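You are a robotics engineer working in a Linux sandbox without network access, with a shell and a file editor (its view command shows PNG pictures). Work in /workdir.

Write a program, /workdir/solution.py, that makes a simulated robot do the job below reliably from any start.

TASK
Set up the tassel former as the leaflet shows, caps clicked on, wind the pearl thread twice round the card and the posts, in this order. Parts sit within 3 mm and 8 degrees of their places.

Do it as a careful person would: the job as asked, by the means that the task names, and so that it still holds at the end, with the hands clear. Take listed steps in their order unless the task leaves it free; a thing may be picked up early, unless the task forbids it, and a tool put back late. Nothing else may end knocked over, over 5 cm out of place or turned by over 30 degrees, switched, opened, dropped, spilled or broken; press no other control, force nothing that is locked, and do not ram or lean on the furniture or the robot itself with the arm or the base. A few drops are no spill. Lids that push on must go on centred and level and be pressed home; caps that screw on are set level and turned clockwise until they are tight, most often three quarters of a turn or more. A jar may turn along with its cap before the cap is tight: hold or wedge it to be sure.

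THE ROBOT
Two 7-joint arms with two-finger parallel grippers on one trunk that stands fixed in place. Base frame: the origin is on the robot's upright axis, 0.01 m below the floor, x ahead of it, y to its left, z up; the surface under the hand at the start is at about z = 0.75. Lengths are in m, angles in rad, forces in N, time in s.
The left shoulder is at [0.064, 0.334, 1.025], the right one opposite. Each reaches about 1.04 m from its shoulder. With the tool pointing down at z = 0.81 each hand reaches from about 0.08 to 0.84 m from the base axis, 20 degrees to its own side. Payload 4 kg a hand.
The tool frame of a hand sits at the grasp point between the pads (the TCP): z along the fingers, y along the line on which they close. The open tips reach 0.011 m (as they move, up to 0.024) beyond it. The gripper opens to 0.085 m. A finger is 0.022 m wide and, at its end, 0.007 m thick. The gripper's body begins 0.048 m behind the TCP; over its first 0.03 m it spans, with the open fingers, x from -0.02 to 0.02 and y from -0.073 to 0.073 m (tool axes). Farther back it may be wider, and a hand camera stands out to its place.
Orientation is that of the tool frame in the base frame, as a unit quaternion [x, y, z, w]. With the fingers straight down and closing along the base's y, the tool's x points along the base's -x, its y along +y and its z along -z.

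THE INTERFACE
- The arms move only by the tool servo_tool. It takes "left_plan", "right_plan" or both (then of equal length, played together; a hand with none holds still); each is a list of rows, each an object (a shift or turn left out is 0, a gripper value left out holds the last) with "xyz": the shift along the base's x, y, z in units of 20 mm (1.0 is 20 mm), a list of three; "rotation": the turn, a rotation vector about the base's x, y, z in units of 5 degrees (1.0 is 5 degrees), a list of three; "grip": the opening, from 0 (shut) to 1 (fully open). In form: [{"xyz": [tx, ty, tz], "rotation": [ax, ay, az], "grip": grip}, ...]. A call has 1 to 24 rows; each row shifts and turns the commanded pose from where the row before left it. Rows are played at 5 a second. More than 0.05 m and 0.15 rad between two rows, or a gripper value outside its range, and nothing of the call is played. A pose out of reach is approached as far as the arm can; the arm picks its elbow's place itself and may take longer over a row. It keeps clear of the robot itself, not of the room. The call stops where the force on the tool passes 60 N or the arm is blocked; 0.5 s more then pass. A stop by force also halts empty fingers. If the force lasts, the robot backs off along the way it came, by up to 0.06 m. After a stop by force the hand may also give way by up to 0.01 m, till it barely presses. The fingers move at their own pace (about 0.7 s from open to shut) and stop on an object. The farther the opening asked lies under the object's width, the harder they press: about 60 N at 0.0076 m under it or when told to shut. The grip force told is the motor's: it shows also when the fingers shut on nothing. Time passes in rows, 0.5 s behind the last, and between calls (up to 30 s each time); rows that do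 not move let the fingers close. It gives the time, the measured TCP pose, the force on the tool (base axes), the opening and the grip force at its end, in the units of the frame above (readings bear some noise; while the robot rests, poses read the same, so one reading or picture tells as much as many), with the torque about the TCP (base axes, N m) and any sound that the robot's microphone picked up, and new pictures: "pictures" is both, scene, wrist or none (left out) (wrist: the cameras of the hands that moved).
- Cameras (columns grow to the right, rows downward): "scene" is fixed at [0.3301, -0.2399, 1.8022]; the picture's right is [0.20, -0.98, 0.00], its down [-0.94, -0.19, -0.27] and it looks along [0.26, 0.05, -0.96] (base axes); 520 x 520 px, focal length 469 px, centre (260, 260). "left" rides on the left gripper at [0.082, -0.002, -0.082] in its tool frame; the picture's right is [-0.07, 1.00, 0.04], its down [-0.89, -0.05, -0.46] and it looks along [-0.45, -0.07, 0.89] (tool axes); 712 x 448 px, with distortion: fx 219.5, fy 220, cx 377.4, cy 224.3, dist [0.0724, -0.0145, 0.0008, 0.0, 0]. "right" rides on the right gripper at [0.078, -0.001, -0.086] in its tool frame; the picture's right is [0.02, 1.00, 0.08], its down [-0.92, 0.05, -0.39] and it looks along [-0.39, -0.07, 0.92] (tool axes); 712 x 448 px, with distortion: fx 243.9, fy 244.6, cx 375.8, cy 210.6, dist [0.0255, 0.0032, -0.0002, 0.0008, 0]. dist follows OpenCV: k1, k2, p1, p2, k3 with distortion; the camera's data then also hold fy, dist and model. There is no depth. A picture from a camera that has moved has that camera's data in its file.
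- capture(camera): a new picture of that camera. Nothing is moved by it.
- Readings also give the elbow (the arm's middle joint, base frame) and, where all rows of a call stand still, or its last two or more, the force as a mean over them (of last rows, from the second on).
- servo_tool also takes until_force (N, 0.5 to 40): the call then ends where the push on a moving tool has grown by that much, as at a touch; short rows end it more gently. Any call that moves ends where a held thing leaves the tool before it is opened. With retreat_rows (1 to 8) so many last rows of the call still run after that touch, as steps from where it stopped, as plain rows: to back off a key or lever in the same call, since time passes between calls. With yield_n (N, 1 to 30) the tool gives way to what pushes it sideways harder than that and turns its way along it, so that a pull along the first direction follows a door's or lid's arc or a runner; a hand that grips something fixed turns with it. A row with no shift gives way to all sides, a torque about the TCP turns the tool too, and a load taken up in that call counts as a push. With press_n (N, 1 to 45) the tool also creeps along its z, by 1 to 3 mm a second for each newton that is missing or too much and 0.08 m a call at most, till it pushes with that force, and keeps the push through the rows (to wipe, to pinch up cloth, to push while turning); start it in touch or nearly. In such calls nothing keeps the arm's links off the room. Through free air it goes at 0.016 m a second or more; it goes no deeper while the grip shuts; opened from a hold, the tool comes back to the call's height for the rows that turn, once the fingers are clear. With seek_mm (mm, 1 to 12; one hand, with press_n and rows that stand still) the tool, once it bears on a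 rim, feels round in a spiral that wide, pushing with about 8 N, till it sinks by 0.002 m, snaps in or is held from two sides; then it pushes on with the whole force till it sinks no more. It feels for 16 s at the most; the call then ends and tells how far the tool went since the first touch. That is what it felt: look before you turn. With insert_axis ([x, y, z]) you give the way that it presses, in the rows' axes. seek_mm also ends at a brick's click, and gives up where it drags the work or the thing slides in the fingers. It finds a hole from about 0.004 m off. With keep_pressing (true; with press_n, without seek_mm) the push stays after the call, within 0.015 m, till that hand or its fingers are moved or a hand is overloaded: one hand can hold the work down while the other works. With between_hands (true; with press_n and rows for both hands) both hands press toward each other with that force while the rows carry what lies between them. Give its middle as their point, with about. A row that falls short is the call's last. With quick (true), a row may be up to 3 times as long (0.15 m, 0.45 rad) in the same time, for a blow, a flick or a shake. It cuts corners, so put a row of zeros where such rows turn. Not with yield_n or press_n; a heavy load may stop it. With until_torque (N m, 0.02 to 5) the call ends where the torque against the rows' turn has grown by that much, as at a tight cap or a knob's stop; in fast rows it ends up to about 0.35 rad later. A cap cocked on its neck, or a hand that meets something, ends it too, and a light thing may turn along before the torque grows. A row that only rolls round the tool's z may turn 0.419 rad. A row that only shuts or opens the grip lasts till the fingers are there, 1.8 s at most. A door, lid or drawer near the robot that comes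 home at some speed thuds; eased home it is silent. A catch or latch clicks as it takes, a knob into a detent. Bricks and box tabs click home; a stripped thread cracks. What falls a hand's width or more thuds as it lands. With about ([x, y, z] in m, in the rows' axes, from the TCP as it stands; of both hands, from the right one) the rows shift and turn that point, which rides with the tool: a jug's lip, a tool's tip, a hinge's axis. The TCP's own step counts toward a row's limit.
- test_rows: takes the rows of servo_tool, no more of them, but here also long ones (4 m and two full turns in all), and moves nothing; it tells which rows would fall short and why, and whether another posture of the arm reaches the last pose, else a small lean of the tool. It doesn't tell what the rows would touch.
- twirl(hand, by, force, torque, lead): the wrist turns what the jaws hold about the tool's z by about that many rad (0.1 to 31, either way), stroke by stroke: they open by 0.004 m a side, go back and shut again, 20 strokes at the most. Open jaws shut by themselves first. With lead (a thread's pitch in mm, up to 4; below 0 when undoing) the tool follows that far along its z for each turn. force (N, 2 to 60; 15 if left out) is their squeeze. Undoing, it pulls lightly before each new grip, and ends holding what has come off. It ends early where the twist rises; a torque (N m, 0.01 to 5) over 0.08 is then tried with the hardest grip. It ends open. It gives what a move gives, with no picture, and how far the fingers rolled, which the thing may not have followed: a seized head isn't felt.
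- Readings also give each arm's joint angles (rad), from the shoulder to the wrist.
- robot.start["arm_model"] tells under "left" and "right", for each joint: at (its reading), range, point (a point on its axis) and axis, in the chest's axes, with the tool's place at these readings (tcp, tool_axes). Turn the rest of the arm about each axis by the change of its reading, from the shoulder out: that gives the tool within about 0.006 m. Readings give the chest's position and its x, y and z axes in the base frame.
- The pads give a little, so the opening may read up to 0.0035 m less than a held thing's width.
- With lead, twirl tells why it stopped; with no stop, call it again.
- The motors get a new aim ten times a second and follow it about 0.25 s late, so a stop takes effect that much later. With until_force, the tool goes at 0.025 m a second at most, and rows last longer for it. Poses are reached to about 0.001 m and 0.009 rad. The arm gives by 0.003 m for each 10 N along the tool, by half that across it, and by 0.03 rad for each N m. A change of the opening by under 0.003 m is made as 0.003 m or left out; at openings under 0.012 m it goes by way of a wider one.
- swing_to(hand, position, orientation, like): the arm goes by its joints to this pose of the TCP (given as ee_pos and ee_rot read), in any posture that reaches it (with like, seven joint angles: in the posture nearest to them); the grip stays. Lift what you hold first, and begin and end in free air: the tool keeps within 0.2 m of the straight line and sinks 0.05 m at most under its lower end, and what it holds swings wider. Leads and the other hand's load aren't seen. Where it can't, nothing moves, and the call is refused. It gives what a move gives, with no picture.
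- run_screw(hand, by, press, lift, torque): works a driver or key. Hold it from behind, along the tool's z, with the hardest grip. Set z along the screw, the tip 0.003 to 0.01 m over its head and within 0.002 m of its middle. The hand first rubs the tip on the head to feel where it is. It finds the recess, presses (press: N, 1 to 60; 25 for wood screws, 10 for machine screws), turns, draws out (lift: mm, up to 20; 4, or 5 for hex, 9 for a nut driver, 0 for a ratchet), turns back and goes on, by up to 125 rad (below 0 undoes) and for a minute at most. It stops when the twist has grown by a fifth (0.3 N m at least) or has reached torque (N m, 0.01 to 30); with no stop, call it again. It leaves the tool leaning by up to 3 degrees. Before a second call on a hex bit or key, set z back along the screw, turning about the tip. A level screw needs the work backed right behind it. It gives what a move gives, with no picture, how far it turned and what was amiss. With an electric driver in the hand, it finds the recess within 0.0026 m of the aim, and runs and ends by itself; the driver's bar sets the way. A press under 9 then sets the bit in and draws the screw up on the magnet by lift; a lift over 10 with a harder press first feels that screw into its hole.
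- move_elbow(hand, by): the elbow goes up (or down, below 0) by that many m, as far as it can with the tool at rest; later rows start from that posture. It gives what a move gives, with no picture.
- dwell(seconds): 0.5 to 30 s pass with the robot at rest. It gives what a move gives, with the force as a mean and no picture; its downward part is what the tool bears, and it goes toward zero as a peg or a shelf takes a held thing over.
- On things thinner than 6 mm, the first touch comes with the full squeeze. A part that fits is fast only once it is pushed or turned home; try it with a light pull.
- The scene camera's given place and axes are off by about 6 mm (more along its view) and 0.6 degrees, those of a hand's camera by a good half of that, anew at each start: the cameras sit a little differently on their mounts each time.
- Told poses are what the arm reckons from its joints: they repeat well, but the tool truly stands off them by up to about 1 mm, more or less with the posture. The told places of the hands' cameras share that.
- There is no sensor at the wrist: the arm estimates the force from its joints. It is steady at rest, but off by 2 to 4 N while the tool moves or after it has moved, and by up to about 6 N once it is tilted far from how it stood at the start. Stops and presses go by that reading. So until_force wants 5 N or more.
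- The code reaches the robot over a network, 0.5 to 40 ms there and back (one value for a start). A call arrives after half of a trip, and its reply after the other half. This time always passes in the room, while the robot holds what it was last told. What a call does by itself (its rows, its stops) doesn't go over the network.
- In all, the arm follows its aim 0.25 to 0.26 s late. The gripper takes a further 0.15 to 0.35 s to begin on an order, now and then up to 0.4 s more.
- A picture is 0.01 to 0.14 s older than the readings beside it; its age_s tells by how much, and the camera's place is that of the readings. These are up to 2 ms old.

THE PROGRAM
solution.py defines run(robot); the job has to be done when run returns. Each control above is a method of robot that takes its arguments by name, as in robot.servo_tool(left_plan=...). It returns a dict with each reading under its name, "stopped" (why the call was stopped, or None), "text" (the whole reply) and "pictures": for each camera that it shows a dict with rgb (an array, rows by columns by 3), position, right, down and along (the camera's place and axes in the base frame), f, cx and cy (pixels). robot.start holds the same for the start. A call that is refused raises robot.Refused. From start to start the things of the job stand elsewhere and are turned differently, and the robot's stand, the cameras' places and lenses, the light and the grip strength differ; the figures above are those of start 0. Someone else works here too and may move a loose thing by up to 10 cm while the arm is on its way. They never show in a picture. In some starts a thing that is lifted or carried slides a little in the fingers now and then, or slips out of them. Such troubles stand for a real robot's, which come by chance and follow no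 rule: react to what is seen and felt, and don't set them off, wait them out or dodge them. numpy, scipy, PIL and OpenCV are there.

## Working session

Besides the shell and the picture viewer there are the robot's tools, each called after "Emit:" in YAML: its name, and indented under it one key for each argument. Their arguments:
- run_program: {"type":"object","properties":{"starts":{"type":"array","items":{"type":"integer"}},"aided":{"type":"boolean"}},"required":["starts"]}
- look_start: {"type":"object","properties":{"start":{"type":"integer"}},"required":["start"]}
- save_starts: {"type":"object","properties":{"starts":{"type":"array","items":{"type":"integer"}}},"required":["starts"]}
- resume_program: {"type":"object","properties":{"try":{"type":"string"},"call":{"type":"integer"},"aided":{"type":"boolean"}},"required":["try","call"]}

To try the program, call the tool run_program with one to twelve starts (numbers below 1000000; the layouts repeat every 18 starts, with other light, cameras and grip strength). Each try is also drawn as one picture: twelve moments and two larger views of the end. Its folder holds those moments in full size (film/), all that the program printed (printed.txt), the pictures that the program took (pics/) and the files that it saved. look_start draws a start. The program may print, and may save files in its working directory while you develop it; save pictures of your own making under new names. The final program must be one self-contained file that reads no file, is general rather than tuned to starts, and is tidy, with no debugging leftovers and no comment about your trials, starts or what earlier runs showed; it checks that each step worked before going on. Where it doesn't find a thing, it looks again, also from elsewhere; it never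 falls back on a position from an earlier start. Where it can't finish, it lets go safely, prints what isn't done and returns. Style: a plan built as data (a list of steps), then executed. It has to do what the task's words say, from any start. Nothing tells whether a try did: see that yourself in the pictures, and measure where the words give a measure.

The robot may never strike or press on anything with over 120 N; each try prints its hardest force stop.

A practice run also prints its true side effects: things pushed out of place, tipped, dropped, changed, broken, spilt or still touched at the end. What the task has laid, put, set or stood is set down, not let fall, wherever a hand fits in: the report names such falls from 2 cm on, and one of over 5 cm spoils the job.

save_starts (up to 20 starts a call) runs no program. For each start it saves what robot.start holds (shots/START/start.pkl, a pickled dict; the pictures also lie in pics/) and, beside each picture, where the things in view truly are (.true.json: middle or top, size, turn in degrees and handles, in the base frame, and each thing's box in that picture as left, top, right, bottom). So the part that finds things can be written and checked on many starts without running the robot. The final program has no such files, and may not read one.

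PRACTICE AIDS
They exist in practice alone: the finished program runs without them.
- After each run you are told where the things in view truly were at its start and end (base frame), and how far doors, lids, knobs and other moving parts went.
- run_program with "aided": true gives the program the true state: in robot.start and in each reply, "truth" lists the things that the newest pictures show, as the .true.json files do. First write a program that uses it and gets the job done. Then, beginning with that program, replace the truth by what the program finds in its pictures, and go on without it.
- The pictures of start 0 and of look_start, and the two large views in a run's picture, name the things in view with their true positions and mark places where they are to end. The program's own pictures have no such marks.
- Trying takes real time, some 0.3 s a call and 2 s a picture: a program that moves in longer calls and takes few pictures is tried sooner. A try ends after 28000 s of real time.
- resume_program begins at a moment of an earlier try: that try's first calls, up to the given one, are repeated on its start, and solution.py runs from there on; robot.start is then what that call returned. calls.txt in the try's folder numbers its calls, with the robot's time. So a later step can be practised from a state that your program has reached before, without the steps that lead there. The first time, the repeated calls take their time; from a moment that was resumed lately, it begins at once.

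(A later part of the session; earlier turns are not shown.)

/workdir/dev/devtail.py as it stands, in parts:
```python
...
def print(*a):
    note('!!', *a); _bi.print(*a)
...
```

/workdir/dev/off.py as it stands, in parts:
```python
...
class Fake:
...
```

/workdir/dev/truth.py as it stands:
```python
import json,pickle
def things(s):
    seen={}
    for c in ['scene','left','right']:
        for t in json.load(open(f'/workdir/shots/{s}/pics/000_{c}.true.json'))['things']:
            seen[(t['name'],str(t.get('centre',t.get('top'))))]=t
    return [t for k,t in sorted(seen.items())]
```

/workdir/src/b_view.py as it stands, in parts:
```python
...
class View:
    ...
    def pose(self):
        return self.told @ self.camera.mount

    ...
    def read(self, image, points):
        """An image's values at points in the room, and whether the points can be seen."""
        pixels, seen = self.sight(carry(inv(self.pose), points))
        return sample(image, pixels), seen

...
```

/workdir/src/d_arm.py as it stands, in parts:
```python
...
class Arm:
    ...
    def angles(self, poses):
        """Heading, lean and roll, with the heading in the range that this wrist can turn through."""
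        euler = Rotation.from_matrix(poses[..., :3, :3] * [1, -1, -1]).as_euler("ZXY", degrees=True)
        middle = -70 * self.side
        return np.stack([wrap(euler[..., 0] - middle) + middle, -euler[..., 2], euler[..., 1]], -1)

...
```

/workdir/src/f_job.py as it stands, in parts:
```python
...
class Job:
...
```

```bash
cd /workdir && cat src/c_bench.py; cat dev/devtail.py dev/build.py dev/off.py dev/ed.py
```

```text
# ---------------------------------------------------------------- what is on the table

def spread(x, y, z, about_x, about_y, about_z):
    return np.array([x * MM, y * MM, z * MM, about_x * DEG, about_y * DEG, about_z * DEG])


# The ways in which each kind of part can lie, each with the turn after which it looks the same.
POSTURES = {
    "post": [(np.eye(4), 180), (turn(Y, 90), 360), (turn(X, 90), 360)],
    "collar": [(np.eye(4), 180), (turn(Y, 90), 180), (turn(X, 90), 180)],
    "card": [(np.eye(4), 180), (turn(Y, 90), 180)],
    "cap": [(np.eye(4), 1), (turn(Y, 90), 360), (turn(Y, 125), 360), (turn(Y, 155), 360), (turn(Y, 180), 1)],
    "bead": [(turn(Y, 90), 180)],
}
FOUND, SURE = 0.3, 0.55
# How far right of the board's middle the things that are not of this job begin, in mm.
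OTHER_THINGS = 430


class Part:
    def __init__(self, kind, shape, pose, merit=0):
        self.kind, self.shape, self.pose, self.merit = kind, shape, pose, merit
        self.seat, self.misses = None, 0

    @property
    def place(self):
        return self.pose[:3, 3]

    @property
    def upright(self):
        return self.pose[2, 2] > 0.9

    @property
    def boxes(self):
        return self.shape.placed(self.pose)


class Bench:
    """The board, the stand and the parts, as far as they have been seen."""

    def __init__(self, board, stand, scale):
        self.board, self.stand, self.parts, self.leaflet = board, stand, [], []
        self.resize(scale)

    def resize(self, scale):
        self.scale, self.k, self.shapes = scale, scale * MM, make_shapes(scale)

    @classmethod
    def discover(cls, view):
        """A first idea of the board and the stand from one picture, or None."""
        view.expect("felt")
        middle = view.ground(view.camera.centre, WORK_HEIGHT)
        merit, board, scale = find_rectangle(view, middle, 0.35, (0.116, 0.236), span(30, 1.5),
                                             np.arange(0.87, 1.1, 0.02), 0.004)
        if merit < 0.65:
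            return None
        view.expect("green")
        merit, stand, _ = find_rectangle(view, board[:3, 3] + 0.012 * Z, 0.12, (0.05, 0.07), span(88, 2),
                                         [scale], 0.002)
        return cls(board, frame(-0.012 * Z) @ stand, scale) if merit > 0.55 else None

    def calibrate(self, views, finger_views, known):
        """Learn the camera's mounting error and colours; unless they are known, also board and stand."""
        camera, pad = views[0].camera, pad_shape()
        doubt = np.r_[spread(4, 4, 4, 0.4, 0.4, 0.4),
                      np.array([0.01, 0.01, 0.015, 0.03, 0.01, 0.01, 0.03, 0.04]) * (1e-3 if known else 1)]

        def state(x):
            return (nudged(camera.mount, x[:6]), nudged(self.board, [*x[6:9], 0, 0, x[9]]),
                    nudged(self.stand, [*x[10:12], x[8], 0, 0, x[12]]))

        def layout(x):
            mount, board, stand = state(x)
            size = np.diag([1 + x[13]] * 3 + [1])
            things = [(view, self.shapes[name], pose @ size) for view in views
                      for name, pose in ((edges, board), ("stand", stand))]
            things += [(view, pad, view.tool @ np.diag([1, side, 1, 1]) @ frame([0, view.gap / 2, tip_reach(view.gap)]))
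                       for view in with_fingers for side in (-1, 1)]
            return [(view, shape, inv(view.told @ mount) @ pose) for view, shape, pose in things]

        for edges, with_fingers, reaches in (("felt", [], (20, 14, 10, 7)), ("board", [], (5, 4, 3, 2)),
                                             ("board", finger_views, (12, 8, 5, 3, 2, 1.5))):
            for view in views:
                view.expect(None)
            x = settle(layout, doubt, reaches)
            camera.mount, self.board, self.stand = state(x)
            self.resize(self.scale * (1 + x[13]))

        def tone_at(points):
            tones = [view.read(view.tone, carry(self.board, points * self.k)) for view in views]
            return np.median(np.concatenate([tone[seen] for tone, seen in tones]), 0)

        camera.white = tone_at(np.r_[lattice([-150, -180], span(250, 25), [-10]),
                                     lattice(span(100, 25), [-290, -265, 265], [-10])])
        camera.felt = (tone_at(lattice(span(100, 20), [-100, 110, 140, 170, 200], [0])) - camera.white)[1:]

    @property
    def table(self):
        return self.board[2, 3] - 10 * self.k

    def on_board(self, middle, half):
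        return self.board @ frame(np.array(middle) * self.k), np.array(half) * self.k

    def holders(self):
        return self.shapes["board"].placed(self.board)[1:]

    def find_leaflet(self, views):
        shape = leaflet_shape()
        for view in views:
            view.expect(shape.colour)
        poses = np.array([self.board @ frame([x, y, -10 * self.k]) @ turn(Z, yaw) @ turn(Y, -55)
                          for x, y, yaw in lattice(np.arange(0.11, 0.26, 0.007), span(0.12, 0.01), span(8, 4))])
        doubt = spread(5, 5, 0.5, 0.2, 0.2, 2)
        pose = climb(views, shape, poses, doubt)
        self.leaflet = shape.placed(refine(views, shape, pose, doubt))[:1]
        return support(views, shape, pose[None])[0]

    def loose(self, kind):
        return [part for part in self.parts if part.kind == kind and part.seat is None]

    def solids(self, but=None):
        """Everything that stands on the table or on the board, as boxes."""
        parts = [box for part in self.parts if part is not but for box in part.boxes]
        return parts + self.holders() + self.shapes["stand"].placed(self.stand) + self.leaflet

    def obstacles(self, but=None):
        """The solids, and the part of the table right of the work, where other things lie."""
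        return self.solids(but) + [self.on_board((0, -OTHER_THINGS - 270, 70), (400, 270, 90))]

    def ground(self, wider=0):
        """The table and the board as boxes, the board wider by some mm."""
        return [self.on_board((0, 0, -30), (900, 1200, 20)), self.on_board((0, 0, -5), (120 + wider, 240 + wider, 5))]

    def put_stand(self, pose):
        """Take the stand, with what is mounted on it, to be at this pose."""
        for part in self.parts:
            if part.seat is not None:
                part.pose = pose @ inv(self.stand) @ part.pose
        self.stand = pose

    def free_spots(self, part):
        """Level places with room around them, on the board and in front of it."""
        spots = carry(self.board, np.r_[lattice([-175, -215], span(200, 40), [-10]),
                                        lattice(span(60, 30), [140, 170], [0])] * self.k)
        spots = spots[spots[:, 1] < 0.08]
        if part.kind == "bead":
            middle = self.stand[:3, 3]
            spots = spots[np.argsort(-unit(spots - middle) @ (part.place - middle))[:8]]
        room = clearance(np.array([frame(spot) for spot in spots]), [(np.eye(4), 0.02 * Z)], self.obstacles(part))
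        return spots[room >= min(0.07, room.max())]

    def floor(self, points, wider=0):
        """The height of the table, the board, a holder or the stand under each point."""
        height = np.full(points.shape[:-1], self.table)
        for pose, half in self.ground(wider)[1:] + self.holders() + self.shapes["stand"].placed(self.stand):
            over = (np.abs((points - pose[:3, 3]) @ pose[:3, :2]) < half[:2]).all(-1)
            height[over] = pose[2, 3] + half[2]
        return height

    def rested(self, shape, poses):
        """The poses lowered onto what is under them, and tipped where the shape would tip."""
        spots = carry(poses, shape.skin)
        arms = spots - poses[:, None, :3, 3]
        slopes = np.r_[[[0, 0]], [[s * np.cos(t), s * np.sin(t)] for s in (0.1, 0.2, 0.3, 0.42)
                                  for t in np.arange(12) * np.pi / 6]]
        needed = (self.floor(spots) - arms[..., 2])[..., None] - arms[..., :2] @ slopes.T
        heights = needed.max(1)
        best = (heights + 0.002 * norm(slopes, axis=1)).argmin(1)
        out = poses.copy()
        tips = Rotation.from_rotvec(np.c_[slopes[best, 1], -slopes[best, 0], 0 * best]).as_matrix()
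        out[:, :3, :3], out[:, 2, 3] = tips @ poses[:, :3, :3], heights[np.arange(len(best)), best]
        return out

    def prepare(self, views, kind, but=None):
        """Make the pictures ready for a search for this kind of part."""
        colour = self.shapes[kind].colour
        alike = [box for part in self.parts if part is not but and part.shape.colour == colour for box in part.boxes]
        if colour == "wood":
            alike += self.holders() + self.shapes["stand"].placed(self.stand)[1:]
            alike += [self.on_board((side * 116, 0, -5), (3.7, 240, 5)) for side in (-1, 1)]
            alike += [self.on_board((0, side * 236, -5), (120, 3.7, 5)) for side in (-1, 1)]
        for view in views:
            view.expect(colour, self.solids(but), alike, self.ground()[1:])

    def spots(self, views, shape, posture, middle, reach):
        """Places near middle where the pictures agree on the colour at the height of such a part."""
        cell = 0.003
        ticks = span(reach, cell)
        plane = lattice(ticks, ticks, [0]) + middle * [1, 1, 0]
        plane[:, 2] = np.minimum(self.floor(plane), self.board[2, 3] + 15 * self.k)
        size = np.ptp(carry(posture, shape.skin), axis=0)
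        layers = []
        for level in (0.45, 0.8) if size[2] > 0.06 else (0.75,):
            readings = [view.read(view.match, plane + level * size[2] * Z) for view in views]
            count = sum(seen for _, seen in readings)
            layers.append((sum(match * seen for match, seen in readings) - 0.2) / (count + 0.5))
        plan = np.clip(np.min(layers, 0) + 0.3, 0, 1).reshape(len(ticks), -1) ** 2
        wide = ndimage.grey_opening(ndimage.grey_closing(plan, 4), int((min(size[:2]) + 0.03) / cell))
        plan = np.maximum(plan - ndimage.grey_dilation(wide, 7), 0)
        blobs = ndimage.gaussian_filter(plan, max(size[:2].mean() / 3, 0.006) / cell)
        peaks = np.flatnonzero((blobs == ndimage.maximum_filter(blobs, 9)) & (blobs > 0.008))
        return plane[peaks[np.argsort(-blobs.ravel()[peaks])]]

    def guesses(self, shape, place, posture, reach, step):
        """Poses in which the shape could rest near this place, and how far off each may be."""
        lie, period = posture
        size, ticks = np.ptp(carry(lie, shape.skin), axis=0), span(reach, step)
        poses = np.array([frame(place + shift) @ turn(Z, yaw) @ lie for shift in lattice(ticks, ticks, [0])
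                          for yaw in np.arange(0, period, 30 if size[:2].max() < 0.03 else 12)])
        if size[2] > 0.06:
            poses[:, 2, 3] = min(self.floor(place[None])[0], self.board[2, 3]) - shape.skin[:, 2].min()
            return poses, spread(2, 2, 0.7, 1.5, 1.5, 8)
        uneven = np.ptp(self.floor(carry(poses, shape.skin))) > 0
        tipping = (0.2 if uneven else 0.06) / size.max()
        return self.rested(shape, poses), spread(2, 2, 1, tipping, tipping, 6)

    def fit(self, views, shape, place, postures):
        """How well the pictures bear out the shape near this place, and its best pose."""
        results = []
        for posture in postures:
            poses, doubt = self.guesses(shape, place, posture, 0.007, 0.0035)
            pose = refine(views, shape, climb(views, shape, poses, doubt), doubt / 2)
            if posture[1] > 1:
                turned = nudged(pose, np.arange(0, posture[1], 15)[:, None] * spread(0, 0, 0, 0, 0, 1))
                pose = refine(views, shape, climb(views, shape, turned, doubt / 3), doubt / 2)
            if shape is self.shapes["post"] and pose[2, 2] < 0.9:
                either_way = np.array([pose, pose @ turn(X, 180)])
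                pose = either_way[support(views, self.shapes["pin"], either_way).argmax()]
            results.append((support(views, shape, pose[None])[0], pose))
        self.last = [round(r[0], 2) for r in results]  #DEV
        return max(results, key=lambda result: result[0] + 0.03 * (result[1][2, 2] > 0.96))

    def search(self, views, kind, middle, reach, postures):
        """The part of this kind near middle that is not known yet and shows best, or None."""
        self.prepare(views, kind)
        shape, rough = self.shapes[kind], []

        def is_new(place):
            return (carry(inv(self.board), place)[1] > -OTHER_THINGS * self.k
                    and all(norm(place - part.place) > 0.012 for part in self.parts if part.kind == kind))

        for posture in postures:
            for spot in list(filter(is_new, self.spots(views, shape, posture[0], middle, reach)))[:14]:
                poses = self.guesses(shape, spot, posture, 0.012 if kind == "collar" else 0.004, 0.004)[0]
                merit = support(views, shape, poses)
                rough.append((merit.max(), poses[merit.argmax(), :3, 3], posture))
        rough = sorted((guess for guess in rough if is_new(guess[1])), key=first, reverse=True)
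        results = [self.fit(views, shape, place, [posture]) for merit, place, posture in rough[:3]
                   if merit > rough[0][0] - 0.2]
        merit, pose = max((result for result in results if is_new(result[1][:3, 3])), key=first, default=(0, None))
        self.last = [round(r[0], 2) for r in results] + [round(r[0], 2) for r in rough]  #DEV
        return Part(kind, shape, pose, merit) if merit > FOUND else None

    def gap_is_open(self, views):
        """Whether the stand's green shows between the posts, where the card's lower end belongs."""
        gap = carry(self.stand, lattice([0], span(8, 2), np.arange(53, 60)) * self.k)
        self.last = [np.mean(view.read(view.likeness("green"), gap)[0] > 0) for view in views]  #DEV
        return np.mean([view.read(view.likeness("green"), gap)[0] > 0 for view in views]) > 0.04

    def strands(self, views):
        """How many strands of the thread are seen to pass in front of both posts, above the collars."""
        heights, counts = np.arange(41, 112, 0.5), {-1: [], 1: []}
        for view, side, y in itertools.product(views, counts, (21, 24, 27, 30, 33)):
            line = carry(self.stand, lattice([-15], side * y + span(1.5, 0.75), heights) * self.k)
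            blue = view.read(view.rgb, line)[0][:, 2].reshape(-1, len(heights)).mean(0)
            ridges = ndimage.white_tophat(np.log(blue), 40)
            peaks = signal.find_peaks(ridges, height=max(0.3, 0.45 * ridges.max()), prominence=0.08)[0]
            counts[side].append(len(peaks))
        self.last = counts  #DEV
        return min(sorted(seen)[-2] for seen in counts.values())


# ---- development only ----
import pickle as _pk, time as _time, traceback as _tb, builtins as _bi
_S = dict(n=0, truth={}, clock=0, f=None, rec=[], ims=[], t0=_time.time())
_NAMES = dict(post='grooved post', collar='post collar', card='laminate former card', cap='red post cap', bead='teal end bead', reel='reel holder', stand='winding stand', board='maroon winding board')
def _fmt(a):
    if isinstance(a, (float, np.floating)): return '%.2f' % a if abs(a) < 2 else '%.1f' % a
    if isinstance(a, (list, tuple, np.ndarray)): return '[' + ' '.join(map(_fmt, a)) + ']'
    return str(a)
def note(*a):
    if _S['f'] is None: _S['f'] = open('log.txt', 'w')
    _S['f'].write('#%d ' % _S['n'] + ' '.join(map(_fmt, a)) + '\n'); _S['f'].flush()
def print(*a):
    note('!!', *a); _bi.print(*a)
def versus(kind, pose):
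    ts = _S['truth'].get(_NAMES[kind])
    if not ts: return '-'
    n, ts = ts
    p = pose[:3, 3] + (kind == 'post') * 0.0043 * pose[:3, 2]
    t = min(ts, key=lambda t: norm(p - t['centre'])); c = np.array(t['centre'])
    if kind in ('stand', 'reel'): c[2] = t['foot_top_z'][0]
    return '<%.1f %.1f %.1f y%.0f t%.0f/%d%s>' % (*(p - c) * 1000, wrap(bearing(pose[:3, 1]) - t['yaw'], 180) * (kind not in ('cap', 'bead', 'reel')), angle(pose[:3, 2], Z), t['tilt'], '' if n == _S['n'] else ' old')
def show(tag, views, shape, pose, N=200, lift=0):
    for v in views:
        im = (255 * (np.clip(v.rgb - BLACK, 0, 255) / 255.) ** 0.7).astype(np.uint8)
        c = carry(inv(v.pose), pose[:3, 3] + lift * Z); r = max(0.03, 1.25 * np.abs(shape.skin).max()) * v.camera.focal[0] / max(c[2], 0.02); k = N / 2 / r; o = v.camera.project(c)[0] - r
        im = cv2.warpAffine(im, np.array([[k, 0, -o[0] * k], [0, k, -o[1] * k]]), (N, N), flags=cv2.INTER_CUBIC)
        px, n, l = outline(v, shape, (inv(v.pose) @ pose)[None])
        for (a, b), w in zip((px[0] - o) * k, l[0]):
            if w > 0 and not lift: cv2.line(im, tuple(((a * .75 + b * .25) * 16).astype(int)), tuple(((a * .25 + b * .75) * 16).astype(int)), (0, 255, 255), 1, cv2.LINE_AA, 4)
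        cv2.putText(im, '%d %s' % (_S['n'], tag), (2, 12), 0, 0.42, (255, 255, 0)); _S['ims'].append((_S['n'], tag, im))
class _Rec:
    def __init__(s, robot):
        s.r = robot; s.Refused = robot.Refused; s.start = s.keep('start', {}, robot.start)
    def keep(s, name, kw, r):
        r = dict(r); d = {}
        for t in r.get('truth') or []:
            if 'centre' in t and 'tilt' in t: d.setdefault(t['name'], []).append(t)
        if r.get('pictures'): _S['truth'].update({k: (_S['n'], v) for k, v in d.items()})
        q = dict(r); q['pictures'] = {c: {k: v for k, v in p.items() if k != 'rgb'} for c, p in (r.get('pictures') or {}).items()}
        _S['rec'].append((name, kw, q)); r.pop('truth', None); _S['clock'] = r.get('clock', _S['clock'])
        if r.get('heard') or (r.get('stopped') and 'until_force' not in kw): note('   heard/stop', r.get('heard'), str(r.get('stopped'))[:60])
        return r
    def __getattr__(s, name):
        def f(**kw):
            _S['n'] += 1
            return s.keep(name, kw, getattr(s.r, name)(**kw))
        return f
_run, _init, _look = run, Job.__init__, Arm.look
def _init2(job, robot):
    _init(job, robot); _S['job'] = job; _S['stash'] = []
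def _look2(arm):
    v = _look(arm); v.n, v.name = _S['n'], arm.name; return v
Job.__init__, Arm.look = _init2, _look2
def stash(tag, views=(), part=None, **more):
    job = _S['job']; b = job.bench
    if b is None: return
    ix = lambda p: b.parts.index(p) if p in b.parts else None
    _S['stash'].append(copy.deepcopy(dict(n=_S['n'], tag=tag, more=more, part=ix(part), truth=_S['truth'],
        bench={k: v for k, v in vars(b).items() if k not in ('shapes', 'parts')}, parts=[{k: v for k, v in vars(p).items() if k != 'shape'} for p in b.parts],
        job={k: v for k, v in vars(job).items() if k not in ('arms', 'left', 'right', 'bench')},
        views=[dict(n=v.n, name=v.name, told=v.told, robot_boxes=v.robot_boxes, tool=v.tool, gap=v.gap) for v in views],
        arms={a.name: dict(part=ix(a.part), hold=a.hold, width=a.width, cam={k: getattr(a.camera, k) for k in ('mount', 'white', 'felt')}) for a in job.arms})))
def run(robot):
    try: _run(_Rec(robot))
    except Exception: print(_tb.format_exc()[-700:])
    finally:
        note('END clock', _S['clock'], 'cpu', _time.process_time(), 'wall', _time.time() - _S['t0'])
        _pk.dump(_S['rec'], open('rec.pkl', 'wb')); _pk.dump(_S['ims'], open('ims.pkl', 'wb')); _pk.dump(_S['stash'], open('stash.pkl', 'wb'))
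import sys,glob
s=''.join(open(f).read() for f in sorted(glob.glob('/workdir/src/[a-z]_*.py')))
if 'final' in sys.argv: s=''.join(l for l in s.splitlines(True) if '#DEV' not in l)
else:
    s+=open('/workdir/dev/devtail.py').read()
    for f in sys.argv[1:]: s+=open(f).read()
compile(s,'solution','exec'); open('/workdir/solution.py','w').write(s)
# offline helpers
import sys,pickle,glob,time
SRC=sorted(glob.glob('/workdir/src/[a-z]_*.py'))
exec(compile(''.join(open(f).read() for f in SRC),'all','exec'))
np.set_printoptions(precision=2,suppress=True,linewidth=200)
def load(run):
    L=pickle.load(open(f'/workdir/runs/{run}/log.pkl','rb')); return L
def mkview(d,cams):
    c=cams.get(d['cam']) or cams.setdefault(d['cam'],Camera(d))
    if d['cam']=='scene': v=View(c,d)
    else:
        T=frame(d['p'],d['R']); v=View(c,d,[(T@p,h) for p,h in gripper_boxes(d['gap'],carry(inv(T),d['position']))],T,d['gap'])
    v.d=d; return v
def true(d,name): return [t for t in d['truth'] if name in t['name'] and 'centre' in t]
def tpose(t,foot=False):
    p=np.array(t['centre'],float)
    if foot: p[2]=t['foot_top_z'][0]
    return frame(p)@turn(Z,wrap(t['yaw']-90,180))
def draw(v,items,centre=None,hw=None,N=320,mask=False,gamma=0.7):
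    im=(255*(np.clip(v.rgb-BLACK,0,255)/255.)**gamma).astype(np.uint8)
    if mask: im[cv2.resize(v.depth,im.shape[1::-1],interpolation=0)<8,2]=160
    if centre is None: k=1;o=np.zeros(2)
    else:
        c=carry(inv(v.pose),centre); r=hw*v.camera.focal[0]/max(c[2],0.02); k=N/2/r; o=v.camera.project(c)[0]-r
        im=cv2.warpAffine(im,np.array([[k,0,-o[0]*k],[0,k,-o[1]*k]]),(N,N),flags=cv2.INTER_CUBIC)
    im=np.ascontiguousarray(im)
    for sh,T in items:
        px,n,l=outline(v,sh,(inv(v.pose)@T)[None])
        for (a,b),w in zip((px[0]-o)*k,l[0]):
            if w>0: cv2.line(im,tuple(((a*.8+b*.2)*16).astype(int)),tuple(((a*.2+b*.8)*16).astype(int)),(0,255,255),1,cv2.LINE_AA,4)
    return im
def sheet(ims,c,out='/workdir/v/a.png'):
    ims=list(ims)+[ims[0]*0]*(-len(ims)%c)
    cv2.imwrite(out,np.vstack([np.hstack(ims[i:i+c]) for i in range(0,len(ims),c)])[...,::-1])
def label(im,s): cv2.putText(im,s,(2,12),0,0.42,(255,255,0)); return im
RUNS=['008_start%d'%i for i in (0,1,4,5,6,7,8,68)]
def setup(run):
    """cameras calibrated from the true places"""
    L=load(run);cams={}
    V=[mkview(d,cams) for d in L if d['tag']=='calib']; d=V[4].d
    tb=true(d,'board')[0]; s=tb['size'][0]/0.48; S=tpose(true(d,'stand')[0],True); B=tpose(tb); B[2,3]=S[2,3]
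    sh=make_shapes(s); PAD=pad_shape()
    F=[mkview(x,cams) for x in [d for d in L if d['tag']=='calib'][:1]+[d for d in L if d['tag']=='fingers'][2:]]
    for v in V: v.expect(None)
    for FF,re in (([],(8,6,4,3,2)),(F,(6,4,3,2,1.5))):
        parts=lambda x:(nudged(cams['right'].mount,x[:6]),nudged(B,[x[6],x[7],x[8],0,0,x[9]]),nudged(S,[x[10],x[11],x[8],0,0,x[12]]))
        def layout(x):
            m,b,st=parts(x); k=np.diag([1+x[13]]*3+[1])
            return [(v,sh[n],inv(v.told@m)@T@k) for v in V for n,T in (('board',b),('stand',st))]+[(v,PAD,inv(v.told@m)@v.tool@np.diag([1,k,1,1])@frame([0,v.gap/2,tip_reach(v.gap)])) for v in FF for k in (1,-1)]
        x=settle(layout,[.004]*3+[.007]*3+[.01,.01,.01,.03,.01,.01,.03,.02],re)
        cams['right'].mount,B,S=parts(x)
    info=(cams['right'].mount[:3,3]*1000,(S-tpose(true(d,'stand')[0],True))[:3,3]*1000,round(x[13]*100,2))
    return L,cams,s,sh,B,S,info
def bench_of(run):
    L=load(run);cams={}
    sv=mkview([d for d in L if d['tag']=='survey'][1],cams)
    b=Bench.discover(sv)
    V=[sv]+[mkview(d,cams) for d in L if d['tag']=='calib']
    F=[mkview(x,cams) for x in [d for d in L if d['tag']=='calib'][:1]+[d for d in L if d['tag']=='fingers'][2:]]
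    b.calibrate(V,F,False); b.lf=b.find_leaflet(V[:6])
    return L,cams,b,V
def err(part,tr):
    key=dict(post='grooved',card='lamin').get(part.kind,part.kind)
    ts=[t for t in tr if key in t['name'] and 'centre' in t]
    if not ts: return 'no truth'
    t=min(ts,key=lambda t:norm(part.place-t['centre']))
    return f"{(part.place+(part.kind=="post")*.0043*part.pose[:3,2]-t["centre"])*1000} yaw {wrap(bearing(part.pose[:3,1])-t['yaw'],180):.1f} tilt {angle(part.pose[:3,2],Z):.0f}/{t['tilt']}"
import os
def rdir(run): return '/workdir/runs/%s_start%s'%tuple(run.split('_'))
_NAMES = dict(post='grooved post', collar='post collar', card='laminate former card', cap='red post cap', bead='teal end bead', reel='reel holder', stand='winding stand', board='maroon winding board')
def pic(run,R,n,c): return sorted(glob.glob('%s/pics/*_%s.png'%(rdir(run),c)),key=lambda f:int(f.split('/')[-1].split('_')[0]))[sum(c in x[2]['pictures'] for x in R[:n])]
def reply(run,R,n):
    r=dict(R[n][2]); r['pictures']={c:dict(p,rgb=cv2.imread(pic(run,R,n,c))[...,::-1].copy()) for c,p in r['pictures'].items()}; return r
class Fake:
    class Refused(Exception): pass
    class End(BaseException): pass
    def __init__(s,run,stop=9999):
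        s.run,s.n,s.stop=run,0,stop; s.R=pickle.load(open(rdir(run)+'/rec.pkl','rb')); s.start=reply(run,s.R,0)
    def __getattr__(s,name):
        def f(**kw):
            s.n+=1
            if s.n>s.stop or s.R[s.n][0]!=name: raise s.End((s.n,name))
            return reply(s.run,s.R,s.n)
        return f
def note(*a,**k): pass
show=stash=versus=note
def stashes(run,tag='',lo=0,hi=9999):
    fk=Fake(run); job=Job(fk)
    for s in pickle.load(open(rdir(run)+'/stash.pkl','rb')):
        if tag not in s['tag'] or not lo<=s['n']<=hi: continue
        b=job.bench=Bench(s['bench']['board'],s['bench']['stand'],s['bench']['scale']); vars(b).update(s['bench']); vars(job).update(s['job'])
        for d in s['parts']:
            p=Part(d['kind'],b.shapes[d['kind']],d['pose']); vars(p).update(d); b.parts.append(p)
        for n in range(s['n']+1): job.right.reading.update({k:v for k,v in fk.R[n][2].items() if k!='pictures'})
        for a in job.arms:
            d=s['arms'][a.name]; vars(a.camera).update(d['cam']); a.hold,a.width=d['hold'],d['width']; a.part=None if d['part'] is None else b.parts[d['part']]
        V=[]
        for d in s['views']:
            v=View(getattr(job,d['name']).camera,reply(run,fk.R,d['n'])['pictures'][d['name']],d['robot_boxes'],d['tool'],d['gap']); v.told=d['told']; v.n=d['n']; V.append(v)
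        yield s,job,V,None if s['part'] is None else b.parts[s['part']]
def vs(s,kind,pose):
    n,ts=s['truth'][_NAMES[kind]]; p=pose[:3,3]+(kind=='post')*0.0043*pose[:3,2]; t=min(ts,key=lambda t:norm(p-t['centre'])); c=np.array(t['centre'])
    if kind in('stand','reel'): c[2]=t['foot_top_z'][0]
    return np.r_[(p-c)*1000,wrap(bearing(pose[:3,1])-t['yaw'],180)*(kind not in('cap','bead','reel')),angle(pose[:3,2],Z),t['tilt']]
def sub(f,*pairs):
    f='/workdir/src/'+f; s=open(f).read()
    for a,b in zip(pairs[::2],pairs[1::2]):
        assert s.count(a)==1,(s.count(a),a)
        s=s.replace(a,b)
    open(f,'w').write(s)
def between(f,a,b,new):
    f='/workdir/src/'+f; s=open(f).read(); assert s.count(a)==1,(s.count(a),a); i=s.index(a); j=s.index(b,i+1) if b else len(s)
    open(f,'w').write(s[:i]+new+s[j:])
```

```bash
cd /workdir && ls runs | tail -30 | tr '\n' ' '; cat runs/015_start103/log.txt | cut -c1-200 | tail -90
```

```text
013_start10 013_start11 013_start12 013_start13 013_start15 013_start16 013_start17 013_start18 013_start3 013_start4 013_start5 013_start9 014_start23 014_start25 014_start27 014_start32 014_start33 014_start35 014_start36 014_start41 014_start43 014_start54 015_start100 015_start101 015_start102 015_start103 015_start104 015_start27 015_start36 015_start41 #185  lower [-2.5 0] 6 left 21.6 entry 18.0 [0.61 0.19] [0.80 0.40 0.50]
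#199  register <0.4 -0.4 -0.6 y1 t0/0> [0.81 0.72]
#199  SEATED collar <-9.5 56.4 91.8 y-0 t0/0> [0.00 0.00 92.4] [0.00]
#203 inspect collar [0.76] <0.5 -0.6 -0.5 y0 t19/19>
#203  plan True right 3.5 [-42.8 70.0 0.76] 50.9 43.4 0
#208  over <0.6 -0.3 -0.5 y0 t19/19> [0.67]
#210  gap 36.5 36.4 [-0.21 -0.80 -0.02]
#215 watch [0.00 0.18 0.25] [-49.8 49.9 -0.30] 0.43
#216  register <1.0 -0.4 -0.6 y0 t0/0> [0.38 0.61]
#216  held [0.81 -0.04 0.42] [0.28 -0.28 0.42] <0.5 -0.5 0.3 y0 t1/1> [0.76 0.23]
#219  lower [0 0] 6 left -0.02 entry 89.9 [0.39 -0.13] [-1.30 -1.70 2.8]
#227  register <0.5 -0.3 -0.5 y0 t0/0> [0.74 0.73]
#227  SEATED collar <0.2 -0.1 -0.1 y0 t1/0> [0.51 -0.55 0.30] [0.45]
#227 == card in the grooves
#233 inspect card [0.62] <0.2 -0.4 -0.8 y-0 t2/3>
#233  plan True right 1.07 [91.6 25.0 2.3] 25.1 16.0 0
#236  over <0.5 -0.3 17.2 y1 t2/3> [0.23]
#238  gap 0.00 1.95 [0.37 -0.43 0.56]
#239 !! card in the grooves: the fingers did not get the card properly
#246  register <0.5 -0.3 -0.5 y1 t0/0> [0.69 0.67]
#246  SEATED card <-9.1 175.0 43.8 y7 t0/2> [0.49 -2.7 -2.8] [0.16]
#246  gap [0.57 0.52]
#253 inspect card [0.57] <-2.8 -0.7 -0.7 y-0 t2/2>
#253  plan True right 1.17 [91.7 20.0 1.82] 20.3 16.0 0
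#256  over <-2.6 -0.5 -0.3 y-0 t2/2> [0.34]
#258  gap 1.90 1.95 [1.92 -0.10 0.02]
#262 watch [-0.18 0.03 0.23] [-0.61 68.0 -0.28] 0.90
#263  register <1.6 -0.9 -0.5 y0 t0/0> [0.60 0.73]
#263  held [-0.50 0.30 -0.33] [-0.34 0.57 -0.17] <0.6 -1.5 0.1 y0 t1/0> [0.11 0.69]
#266  lower [0 0] 6 left 0.05 entry 78.2 [-0.23 0.06] [-1.50 -0.30 4.9]
#276  register <1.2 -0.5 -0.5 y0 t0/0> [0.65 0.66]
#276  SEATED card <1.0 0.5 -0.7 y0 t0/0> [0.80 1.05 -1.13] [0.49]
#276  gap [0.00 0.00]
#276 == cap clicked on the right post
#282 inspect cap [1.05 0.90 0.83 0.86 0.86] <-0.0 -1.1 -0.0 y0 t2/0>
#282  plan True right 1.06 [90.9 20.0 0.89] 18.5 37.5 0
#284  over <-0.2 -0.8 0.4 y0 t2/0> [0.87]
#286  gap 23.2 23.5 [-0.05 -0.48 0.68]
#291 watch [-0.12 0.14 0.27] [-40.2 49.9 -0.24] 0.30
#292  register <1.5 -0.9 -0.6 y0 t0/0> [0.63 0.61]
#292  held [-0.31 0.34 1.48] [0.15 -0.94 -0.13] <0.2 -1.1 -1.2 y0 t1/1> [0.58 0.17]
#294  lower [0 0] 6 left 0.59 entry 8.8 [0.46 -0.28] [0.20 -0.60 4.4]
#299    heard/stop snap None
#299  press True [2.6 2.1 0.05] [-1.90 0.50 23.2] None
#307  register <0.8 -0.3 -0.7 y0 t0/0> [0.65 0.62]
#307  SEATED cap <1.0 -0.0 -0.9 y0 t0/0> [0.46 0.07 -0.12] [1.00]
#307 == cap clicked on the left post
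#314 inspect cap [0.80 0.80 0.61 0.61 0.67] <0.6 -0.3 -1.4 y-0 t4/0>
#314  plan True right 2.1 [171.2 15.0 -2.8] 12.2 37.5 0
#318  over <0.6 -0.4 -0.3 y-0 t4/0> [0.82]
#320  gap 23.7 23.5 [0.40 0.15 0.39]
#326 watch [-0.18 0.03 0.19] [-0.50 74.3 0.09] 0.39
#327  register <1.6 -0.4 -0.7 y0 t0/0> [0.53 0.70]
#327  held [1.15 0.54 0.08] [0.08 -2.9 -0.28] <0.4 0.5 -0.3 y-0 t3/4> [0.58 0.24]
#329  lower [0 0] 6 left 2.7 entry 8.8 [1.25 -0.41] [-0.30 0.00 -0.30]
#334    heard/stop snap None
#334  press True [2.5 2.2 -0.04] [-1.10 -2.2 25.5] None
#344  register <0.2 -0.5 -0.7 y0 t0/0> [0.66 0.65]
#344  SEATED cap <0.7 -1.0 -0.8 y0 t0/0> [0.22 -0.29 -0.08] [0.97]
#344 == thread wound twice round
#350 inspect bead [1.00] <0.5 0.5 -0.1 y0 t93/0>
#350  plan True right 1.60 [74.9 35.0 0.00] 35.0 31.6 0
#356  over <0.9 0.3 -0.1 y0 t93/0> [0.91]
#358  gap 17.6 17.6 [-0.40 0.92 0.52]
#364  register <0.2 0.2 -0.6 y-0 t0/0> [0.56]
#366  wind 41.0 17.6 [-1.30 -0.40 -2.0]
#368  wind -45.0 17.6 [1.40 0.20 -3.3]
#370  wind -121.7 17.6 [0.80 0.40 -2.0]
#372  wind -238.9 17.6 [-0.30 0.00 -2.1]
#374  wind -315.6 17.6 [0.50 0.10 -2.2]
#376  wind -401.7 17.6 [2.2 -0.20 -2.3]
#378  wind -477.9 17.6 [2.3 0.50 -2.8]
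#380  wind -594.7 17.6 [0.00 -1.10 -2.5]
#382  wind -672.4 17.6 [0.40 0.10 -2.4]
#384  wind -758.3 17.6 [0.00 0.10 -1.40]
#385  wind -811.5 17.6 [1.10 0.30 -2.0]
#385  lay 1.40 [-0.06 -0.09 0.01] [48.9 35.0 -0.00]
#391 !! thread wound twice round: the right arm has no posture for its way
#399 inspect bead [1.07] <0.2 -0.7 -0.0 y0 t90/0>
#399  plan True right 1.07 [78.7 20.0 0.00] 20.0 31.6 0
#401  over <0.3 -0.7 0.3 y0 t90/0> [0.96]
#403  gap 17.6 17.6 [-0.38 -0.21 -0.23]
#406  register <0.1 -0.7 -0.9 y0 t0/0> [0.62]
#407  wind -847.3 17.6 [-1.10 -0.40 -3.0]
#407  lay 0.26 [-0.07 -0.09 0.01] [49.2 20.0 0.00]
#415 inspect bead [1.08] <0.5 -1.3 0.1 y0 t87/0>
#421  WOUND -848.2 1 {-1: [0, 0, 0, 0, 2, 1, 1, 1, 2, 2], 1: [0, 1, 1, 1, 1, 0, 1, 1, 0, 1]}
#421 == hands clear
#422 !! The former is set up and the thread is wound twice round it.
#422 END clock 925.2 cpu 124.5 wall 1515.4
```

```bash
cd /workdir/dev && cat > t36.py <<'E'
from off import *
run=sys.argv[1]
fk=Fake(run); job=Job(fk); was={}
for n,(name,kw,r) in enumerate(fk.R):
    job.right.reading.update({k:v for k,v in r.items() if k!='pictures'})
    for a in job.arms:
        t=a.twisted
        if t!=was.get(a.name) and n>2: print(run,n,name,a.name,t,a.read('joint angles'),fk.R[n-1][2].get(a.name+'_joint angles'),a.pose[:3,3],a.angles(a.pose),{k:(len(v) if isinstance(v,list) else v) for k,v in kw.items()})
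        was[a.name]=t
E
for r in $(ls ../runs | grep -E '^01[345]' | sed 's/start//'); do python3 t36.py $r; done; cat sum.py mock.py
```

```text
014_41 277 move_elbow right True [ 1.    1.12  1.09  1.71 -0.22  1.02  1.4 ] [0.014, 0.962, -0.646, 1.669, 1.037, 1.532, 0.258] [ 0.48 -0.35  0.83] [ 80.19 -44.74   0.17] {'hand': 'right', 'by': -0.06575834618755816}
014_41 346 swing_to right False [-1.45  0.7  -1.65  1.96  0.91  0.98 -0.51] [1.23, 1.016, 1.593, 1.539, -1.131, 1.093, 0.237] [ 0.47 -0.46  0.99] [ 0.27 21.9   0.18] {'hand': 'right', 'position': 3, 'orientation': 4, 'like': 7}
015_103 339 servo_tool right True [ 0.97  0.42  0.47  2.01  0.69  0.09 -1.04] [-0.129, 1.021, -0.979, 0.949, 0.576, 1.316, 0.89] [ 0.56 -0.06  0.95] [13.15 41.    0.11] {'right_plan': 24}
015_103 394 swing_to right False [-1.45  0.69 -1.65  1.97  0.92  0.97 -0.53] [0.681, 0.997, 1.613, 1.679, 1.562, -1.712, -1.318] [ 0.47 -0.46  0.99] [-0.2  22.15  0.16] {'hand': 'right', 'position': 3, 'orientation': 4, 'like': 7}
# sum.py NNN : troubles and key figures of a batch
import sys,glob,re
for d in sorted(glob.glob('/workdir/runs/%s_start*'%sys.argv[1]),key=lambda d:int(d.split('start')[1])):
    L=open(d+'/log.txt').read().splitlines(); print('---',d.split('/')[-1])
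    for l in L:
        if ('!!' in l and 'is set up' not in l) or 'WOUND' in l or 'END' in l or ' hunt' in l or ('heard/stop' in l and 'snap' not in l) or ('survey' in l and 'None' in l): print(' ',re.sub(r'\{.*','',l)[:130])
# kinematics-only rehearsal on the true layouts
from off import *
import off,kin
from truth import things
G=vars(off)
class Mock:
    class Refused(Exception): pass
    def __init__(s,start):
        s.start=pickle.load(open(f'/workdir/shots/{start}/start.pkl','rb')); s.q={h:np.array(s.start[h+'_joint angles']) for h in('left','right')}; s.gap=dict(left=.085,right=.085)
        s.n=s.elbows=0; s.low=9; s.rows=0; s.near=9; s.bad=[]; s.dq=[]
    def out(s,**k):
        s.n+=1; r=dict(stopped=None,pictures={},**k)
        for h,q in s.q.items():
            p,R,P,A=kin.fk(h,q); r.update({h+'_ee_pos':p,h+'_ee_rot':Rotation.from_matrix(R).as_quat(),h+'_elbow':P[3],h+'_joint angles':q,h+'_finger_gap':s.gap[h],h+'_ft_force':np.zeros(3)})
        return r
    def line(s,h):
        p,R,P,A=kin.fk(h,s.q[h]); return np.r_[np.linspace(P[3],P[5],8),np.linspace(P[5],p-.06*R[:,2],8)]
    def swing_to(s,hand,position,orientation,like):
        s.q[hand],e=kin.ik(hand,position,Rotation.from_quat(orientation).as_matrix(),55,like); return s.out()
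    def move_elbow(s,hand,by):
        s.elbows+=1; q=s.q[hand]; p,R,P,A=kin.fk(hand,q); z=P[3,2]+by; sw=kin.swivel(hand,q)
        for i in range(60):
            _,_,P,A=kin.fk(hand,q)
            if abs(P[3,2]-z)<.002: break
            t,Q,P,A=kin.fk(hand,q); J=np.r_[np.cross(A,t-P).T,A.T]; N=np.linalg.svd(J)[2][-1]; dz=np.cross(A[:3],P[3]-P[:3])[:,2]@N[:3]
            q=q+N*np.clip((z-P[3,2])/dz,-.08,.08); q=s.track(hand,q,p,R)
        s.q[hand]=q; return s.out()
    def track(s,h,q,p,R):
        for _ in range(2):
            t,Q,P,A=kin.fk(h,q); J=np.r_[np.cross(A,t-P).T,A.T]; e=np.r_[p-t,Rotation.from_matrix(R@Q.T).as_rotvec()]
            q=q+J.T@np.linalg.solve(J@J.T+1e-5*np.eye(6),e)
        s.low=min(s.low,P[3,2]); return q
    def servo_tool(s,left_plan=None,right_plan=None,until_force=None):
        h='left' if left_plan else 'right'; rows=left_plan or right_plan; q=s.q[h]; p,R,_,_=kin.fk(h,q); s.rows+=len(rows)
        if until_force==40: return s.out(heard='snap')
        for r in rows:
            if 'grip' in r:
                if 'xyz' in r or r['grip']*.085>s.gap[h]: s.gap[h]=r['grip']*.085
                elif r['grip']>0: s.gap[h]=r['grip']*.085+.004
                elif s.gap[h]<.017: s.gap[h]=.002
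            if 'xyz' not in r: continue
            p=p+np.array(r['xyz'])*.02; R=Rotation.from_rotvec(np.radians(np.array(r['rotation'])*5)).as_matrix()@R
            assert norm(r['xyz'])<2.5 and norm(r['rotation'])*5*DEG<.15
            q0=q; q=s.q[h]=s.track(h,q,p,R); s.dq.append(np.abs(q-q0).max())
        s.near=min(s.near,norm(s.line('left')[:,None]-s.line('right'),axis=-1).min())
        if (np.abs(q)>[3.05,2.19,3.05,2.53,3.05,2.04,3.05]).any() or q[5]<0.1 or q[3]<0.1: s.bad.append((s.n,h,q))
        return s.out()
def rehearse(s,change=None,verbose=False):
    d={'truth':things(s)+things((s+18)%36)}
    S=tpose(true(d,'stand')[0],True); tb=true(d,'board')[0]; B=tpose(tb); B[2,3]=S[2,3]; b=Bench(B,S,tb['size'][0]/.48)
    t=true(d,'leaf'); b.leaflet=leaflet_shape().placed((tpose(t[0],True)@frame([-0.0965,0,0]) if t else B@frame([0.16,0,-0.01]))@turn(Y,-55))[:1]; b.last=[]
    for k,n in (('post','grooved'),('collar','collar'),('card','lamin'),('cap','cap'),('bead','bead')):
        for t in true(d,n) or [dict(centre=[.85,.38,S[2,3]],yaw=0,tilt=90)]*(k=='bead'):
            same=[p for p in b.parts if p.kind==k]
            if any(norm(p.place[:2]-t['centre'][:2])<.02 for p in same) or len(same)>=2-(k in('card','bead')): continue
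            b.parts.append(Part(k,b.shapes[k],b.rested(b.shapes[k],(tpose(t)@turn(Y,t['tilt']*(k in ROUND)))[None])[0] if k in('collar','cap','bead') else tpose(t)@frame(-Z*.0043*(k=='post'))))
    if change: change(b)
    G.update(support=lambda v,s,p:np.ones(len(p)),refine=lambda v,s,p,*a:p,climb=lambda v,s,p,*a,**k:p[0],note=(lambda *a:print(*a) if a[0] in(' plan','==','watch') else 0) if verbose else note)
    nop=lambda *a,**k:None
    Bench.discover=classmethod(lambda c,v:b); Bench.calibrate=Bench.find_leaflet=Bench.prepare=Bench.search=Job.register=Job.measure_hold=nop
    allp=list(b.parts); Bench.fit=lambda self,v,sh,place,post:(1,(lambda p:self.rested(sh,p.pose[None])[0] if p.kind in ROUND else p.pose)(min(allp,key=lambda p:norm(p.place-place))))
    Bench.along_thread=lambda self,v,p:p; Bench.strands=lambda *a:2
    def look(a):
        if verbose==2: print('  look',a.name,carry(a.pose,a.eye)-b.stand[:3,3],a.angles(a.pose),a.read('joint angles'))
        return 1
    Arm.look=look
    m=Mock(s); t0=time.time(); run(m); print(s,'calls',m.n,'elbows',m.elbows,'rows',m.rows,'low elbow %.2f near %.2f'%(m.low,m.near),m.bad[:2],'dq',np.sort(m.dq)[-3:],round(time.time()-t0),flush=True)
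if __name__=='__main__':
    for s in sys.argv[1:]: rehearse(int(s),verbose=int(os.environ.get('V',0)))
```

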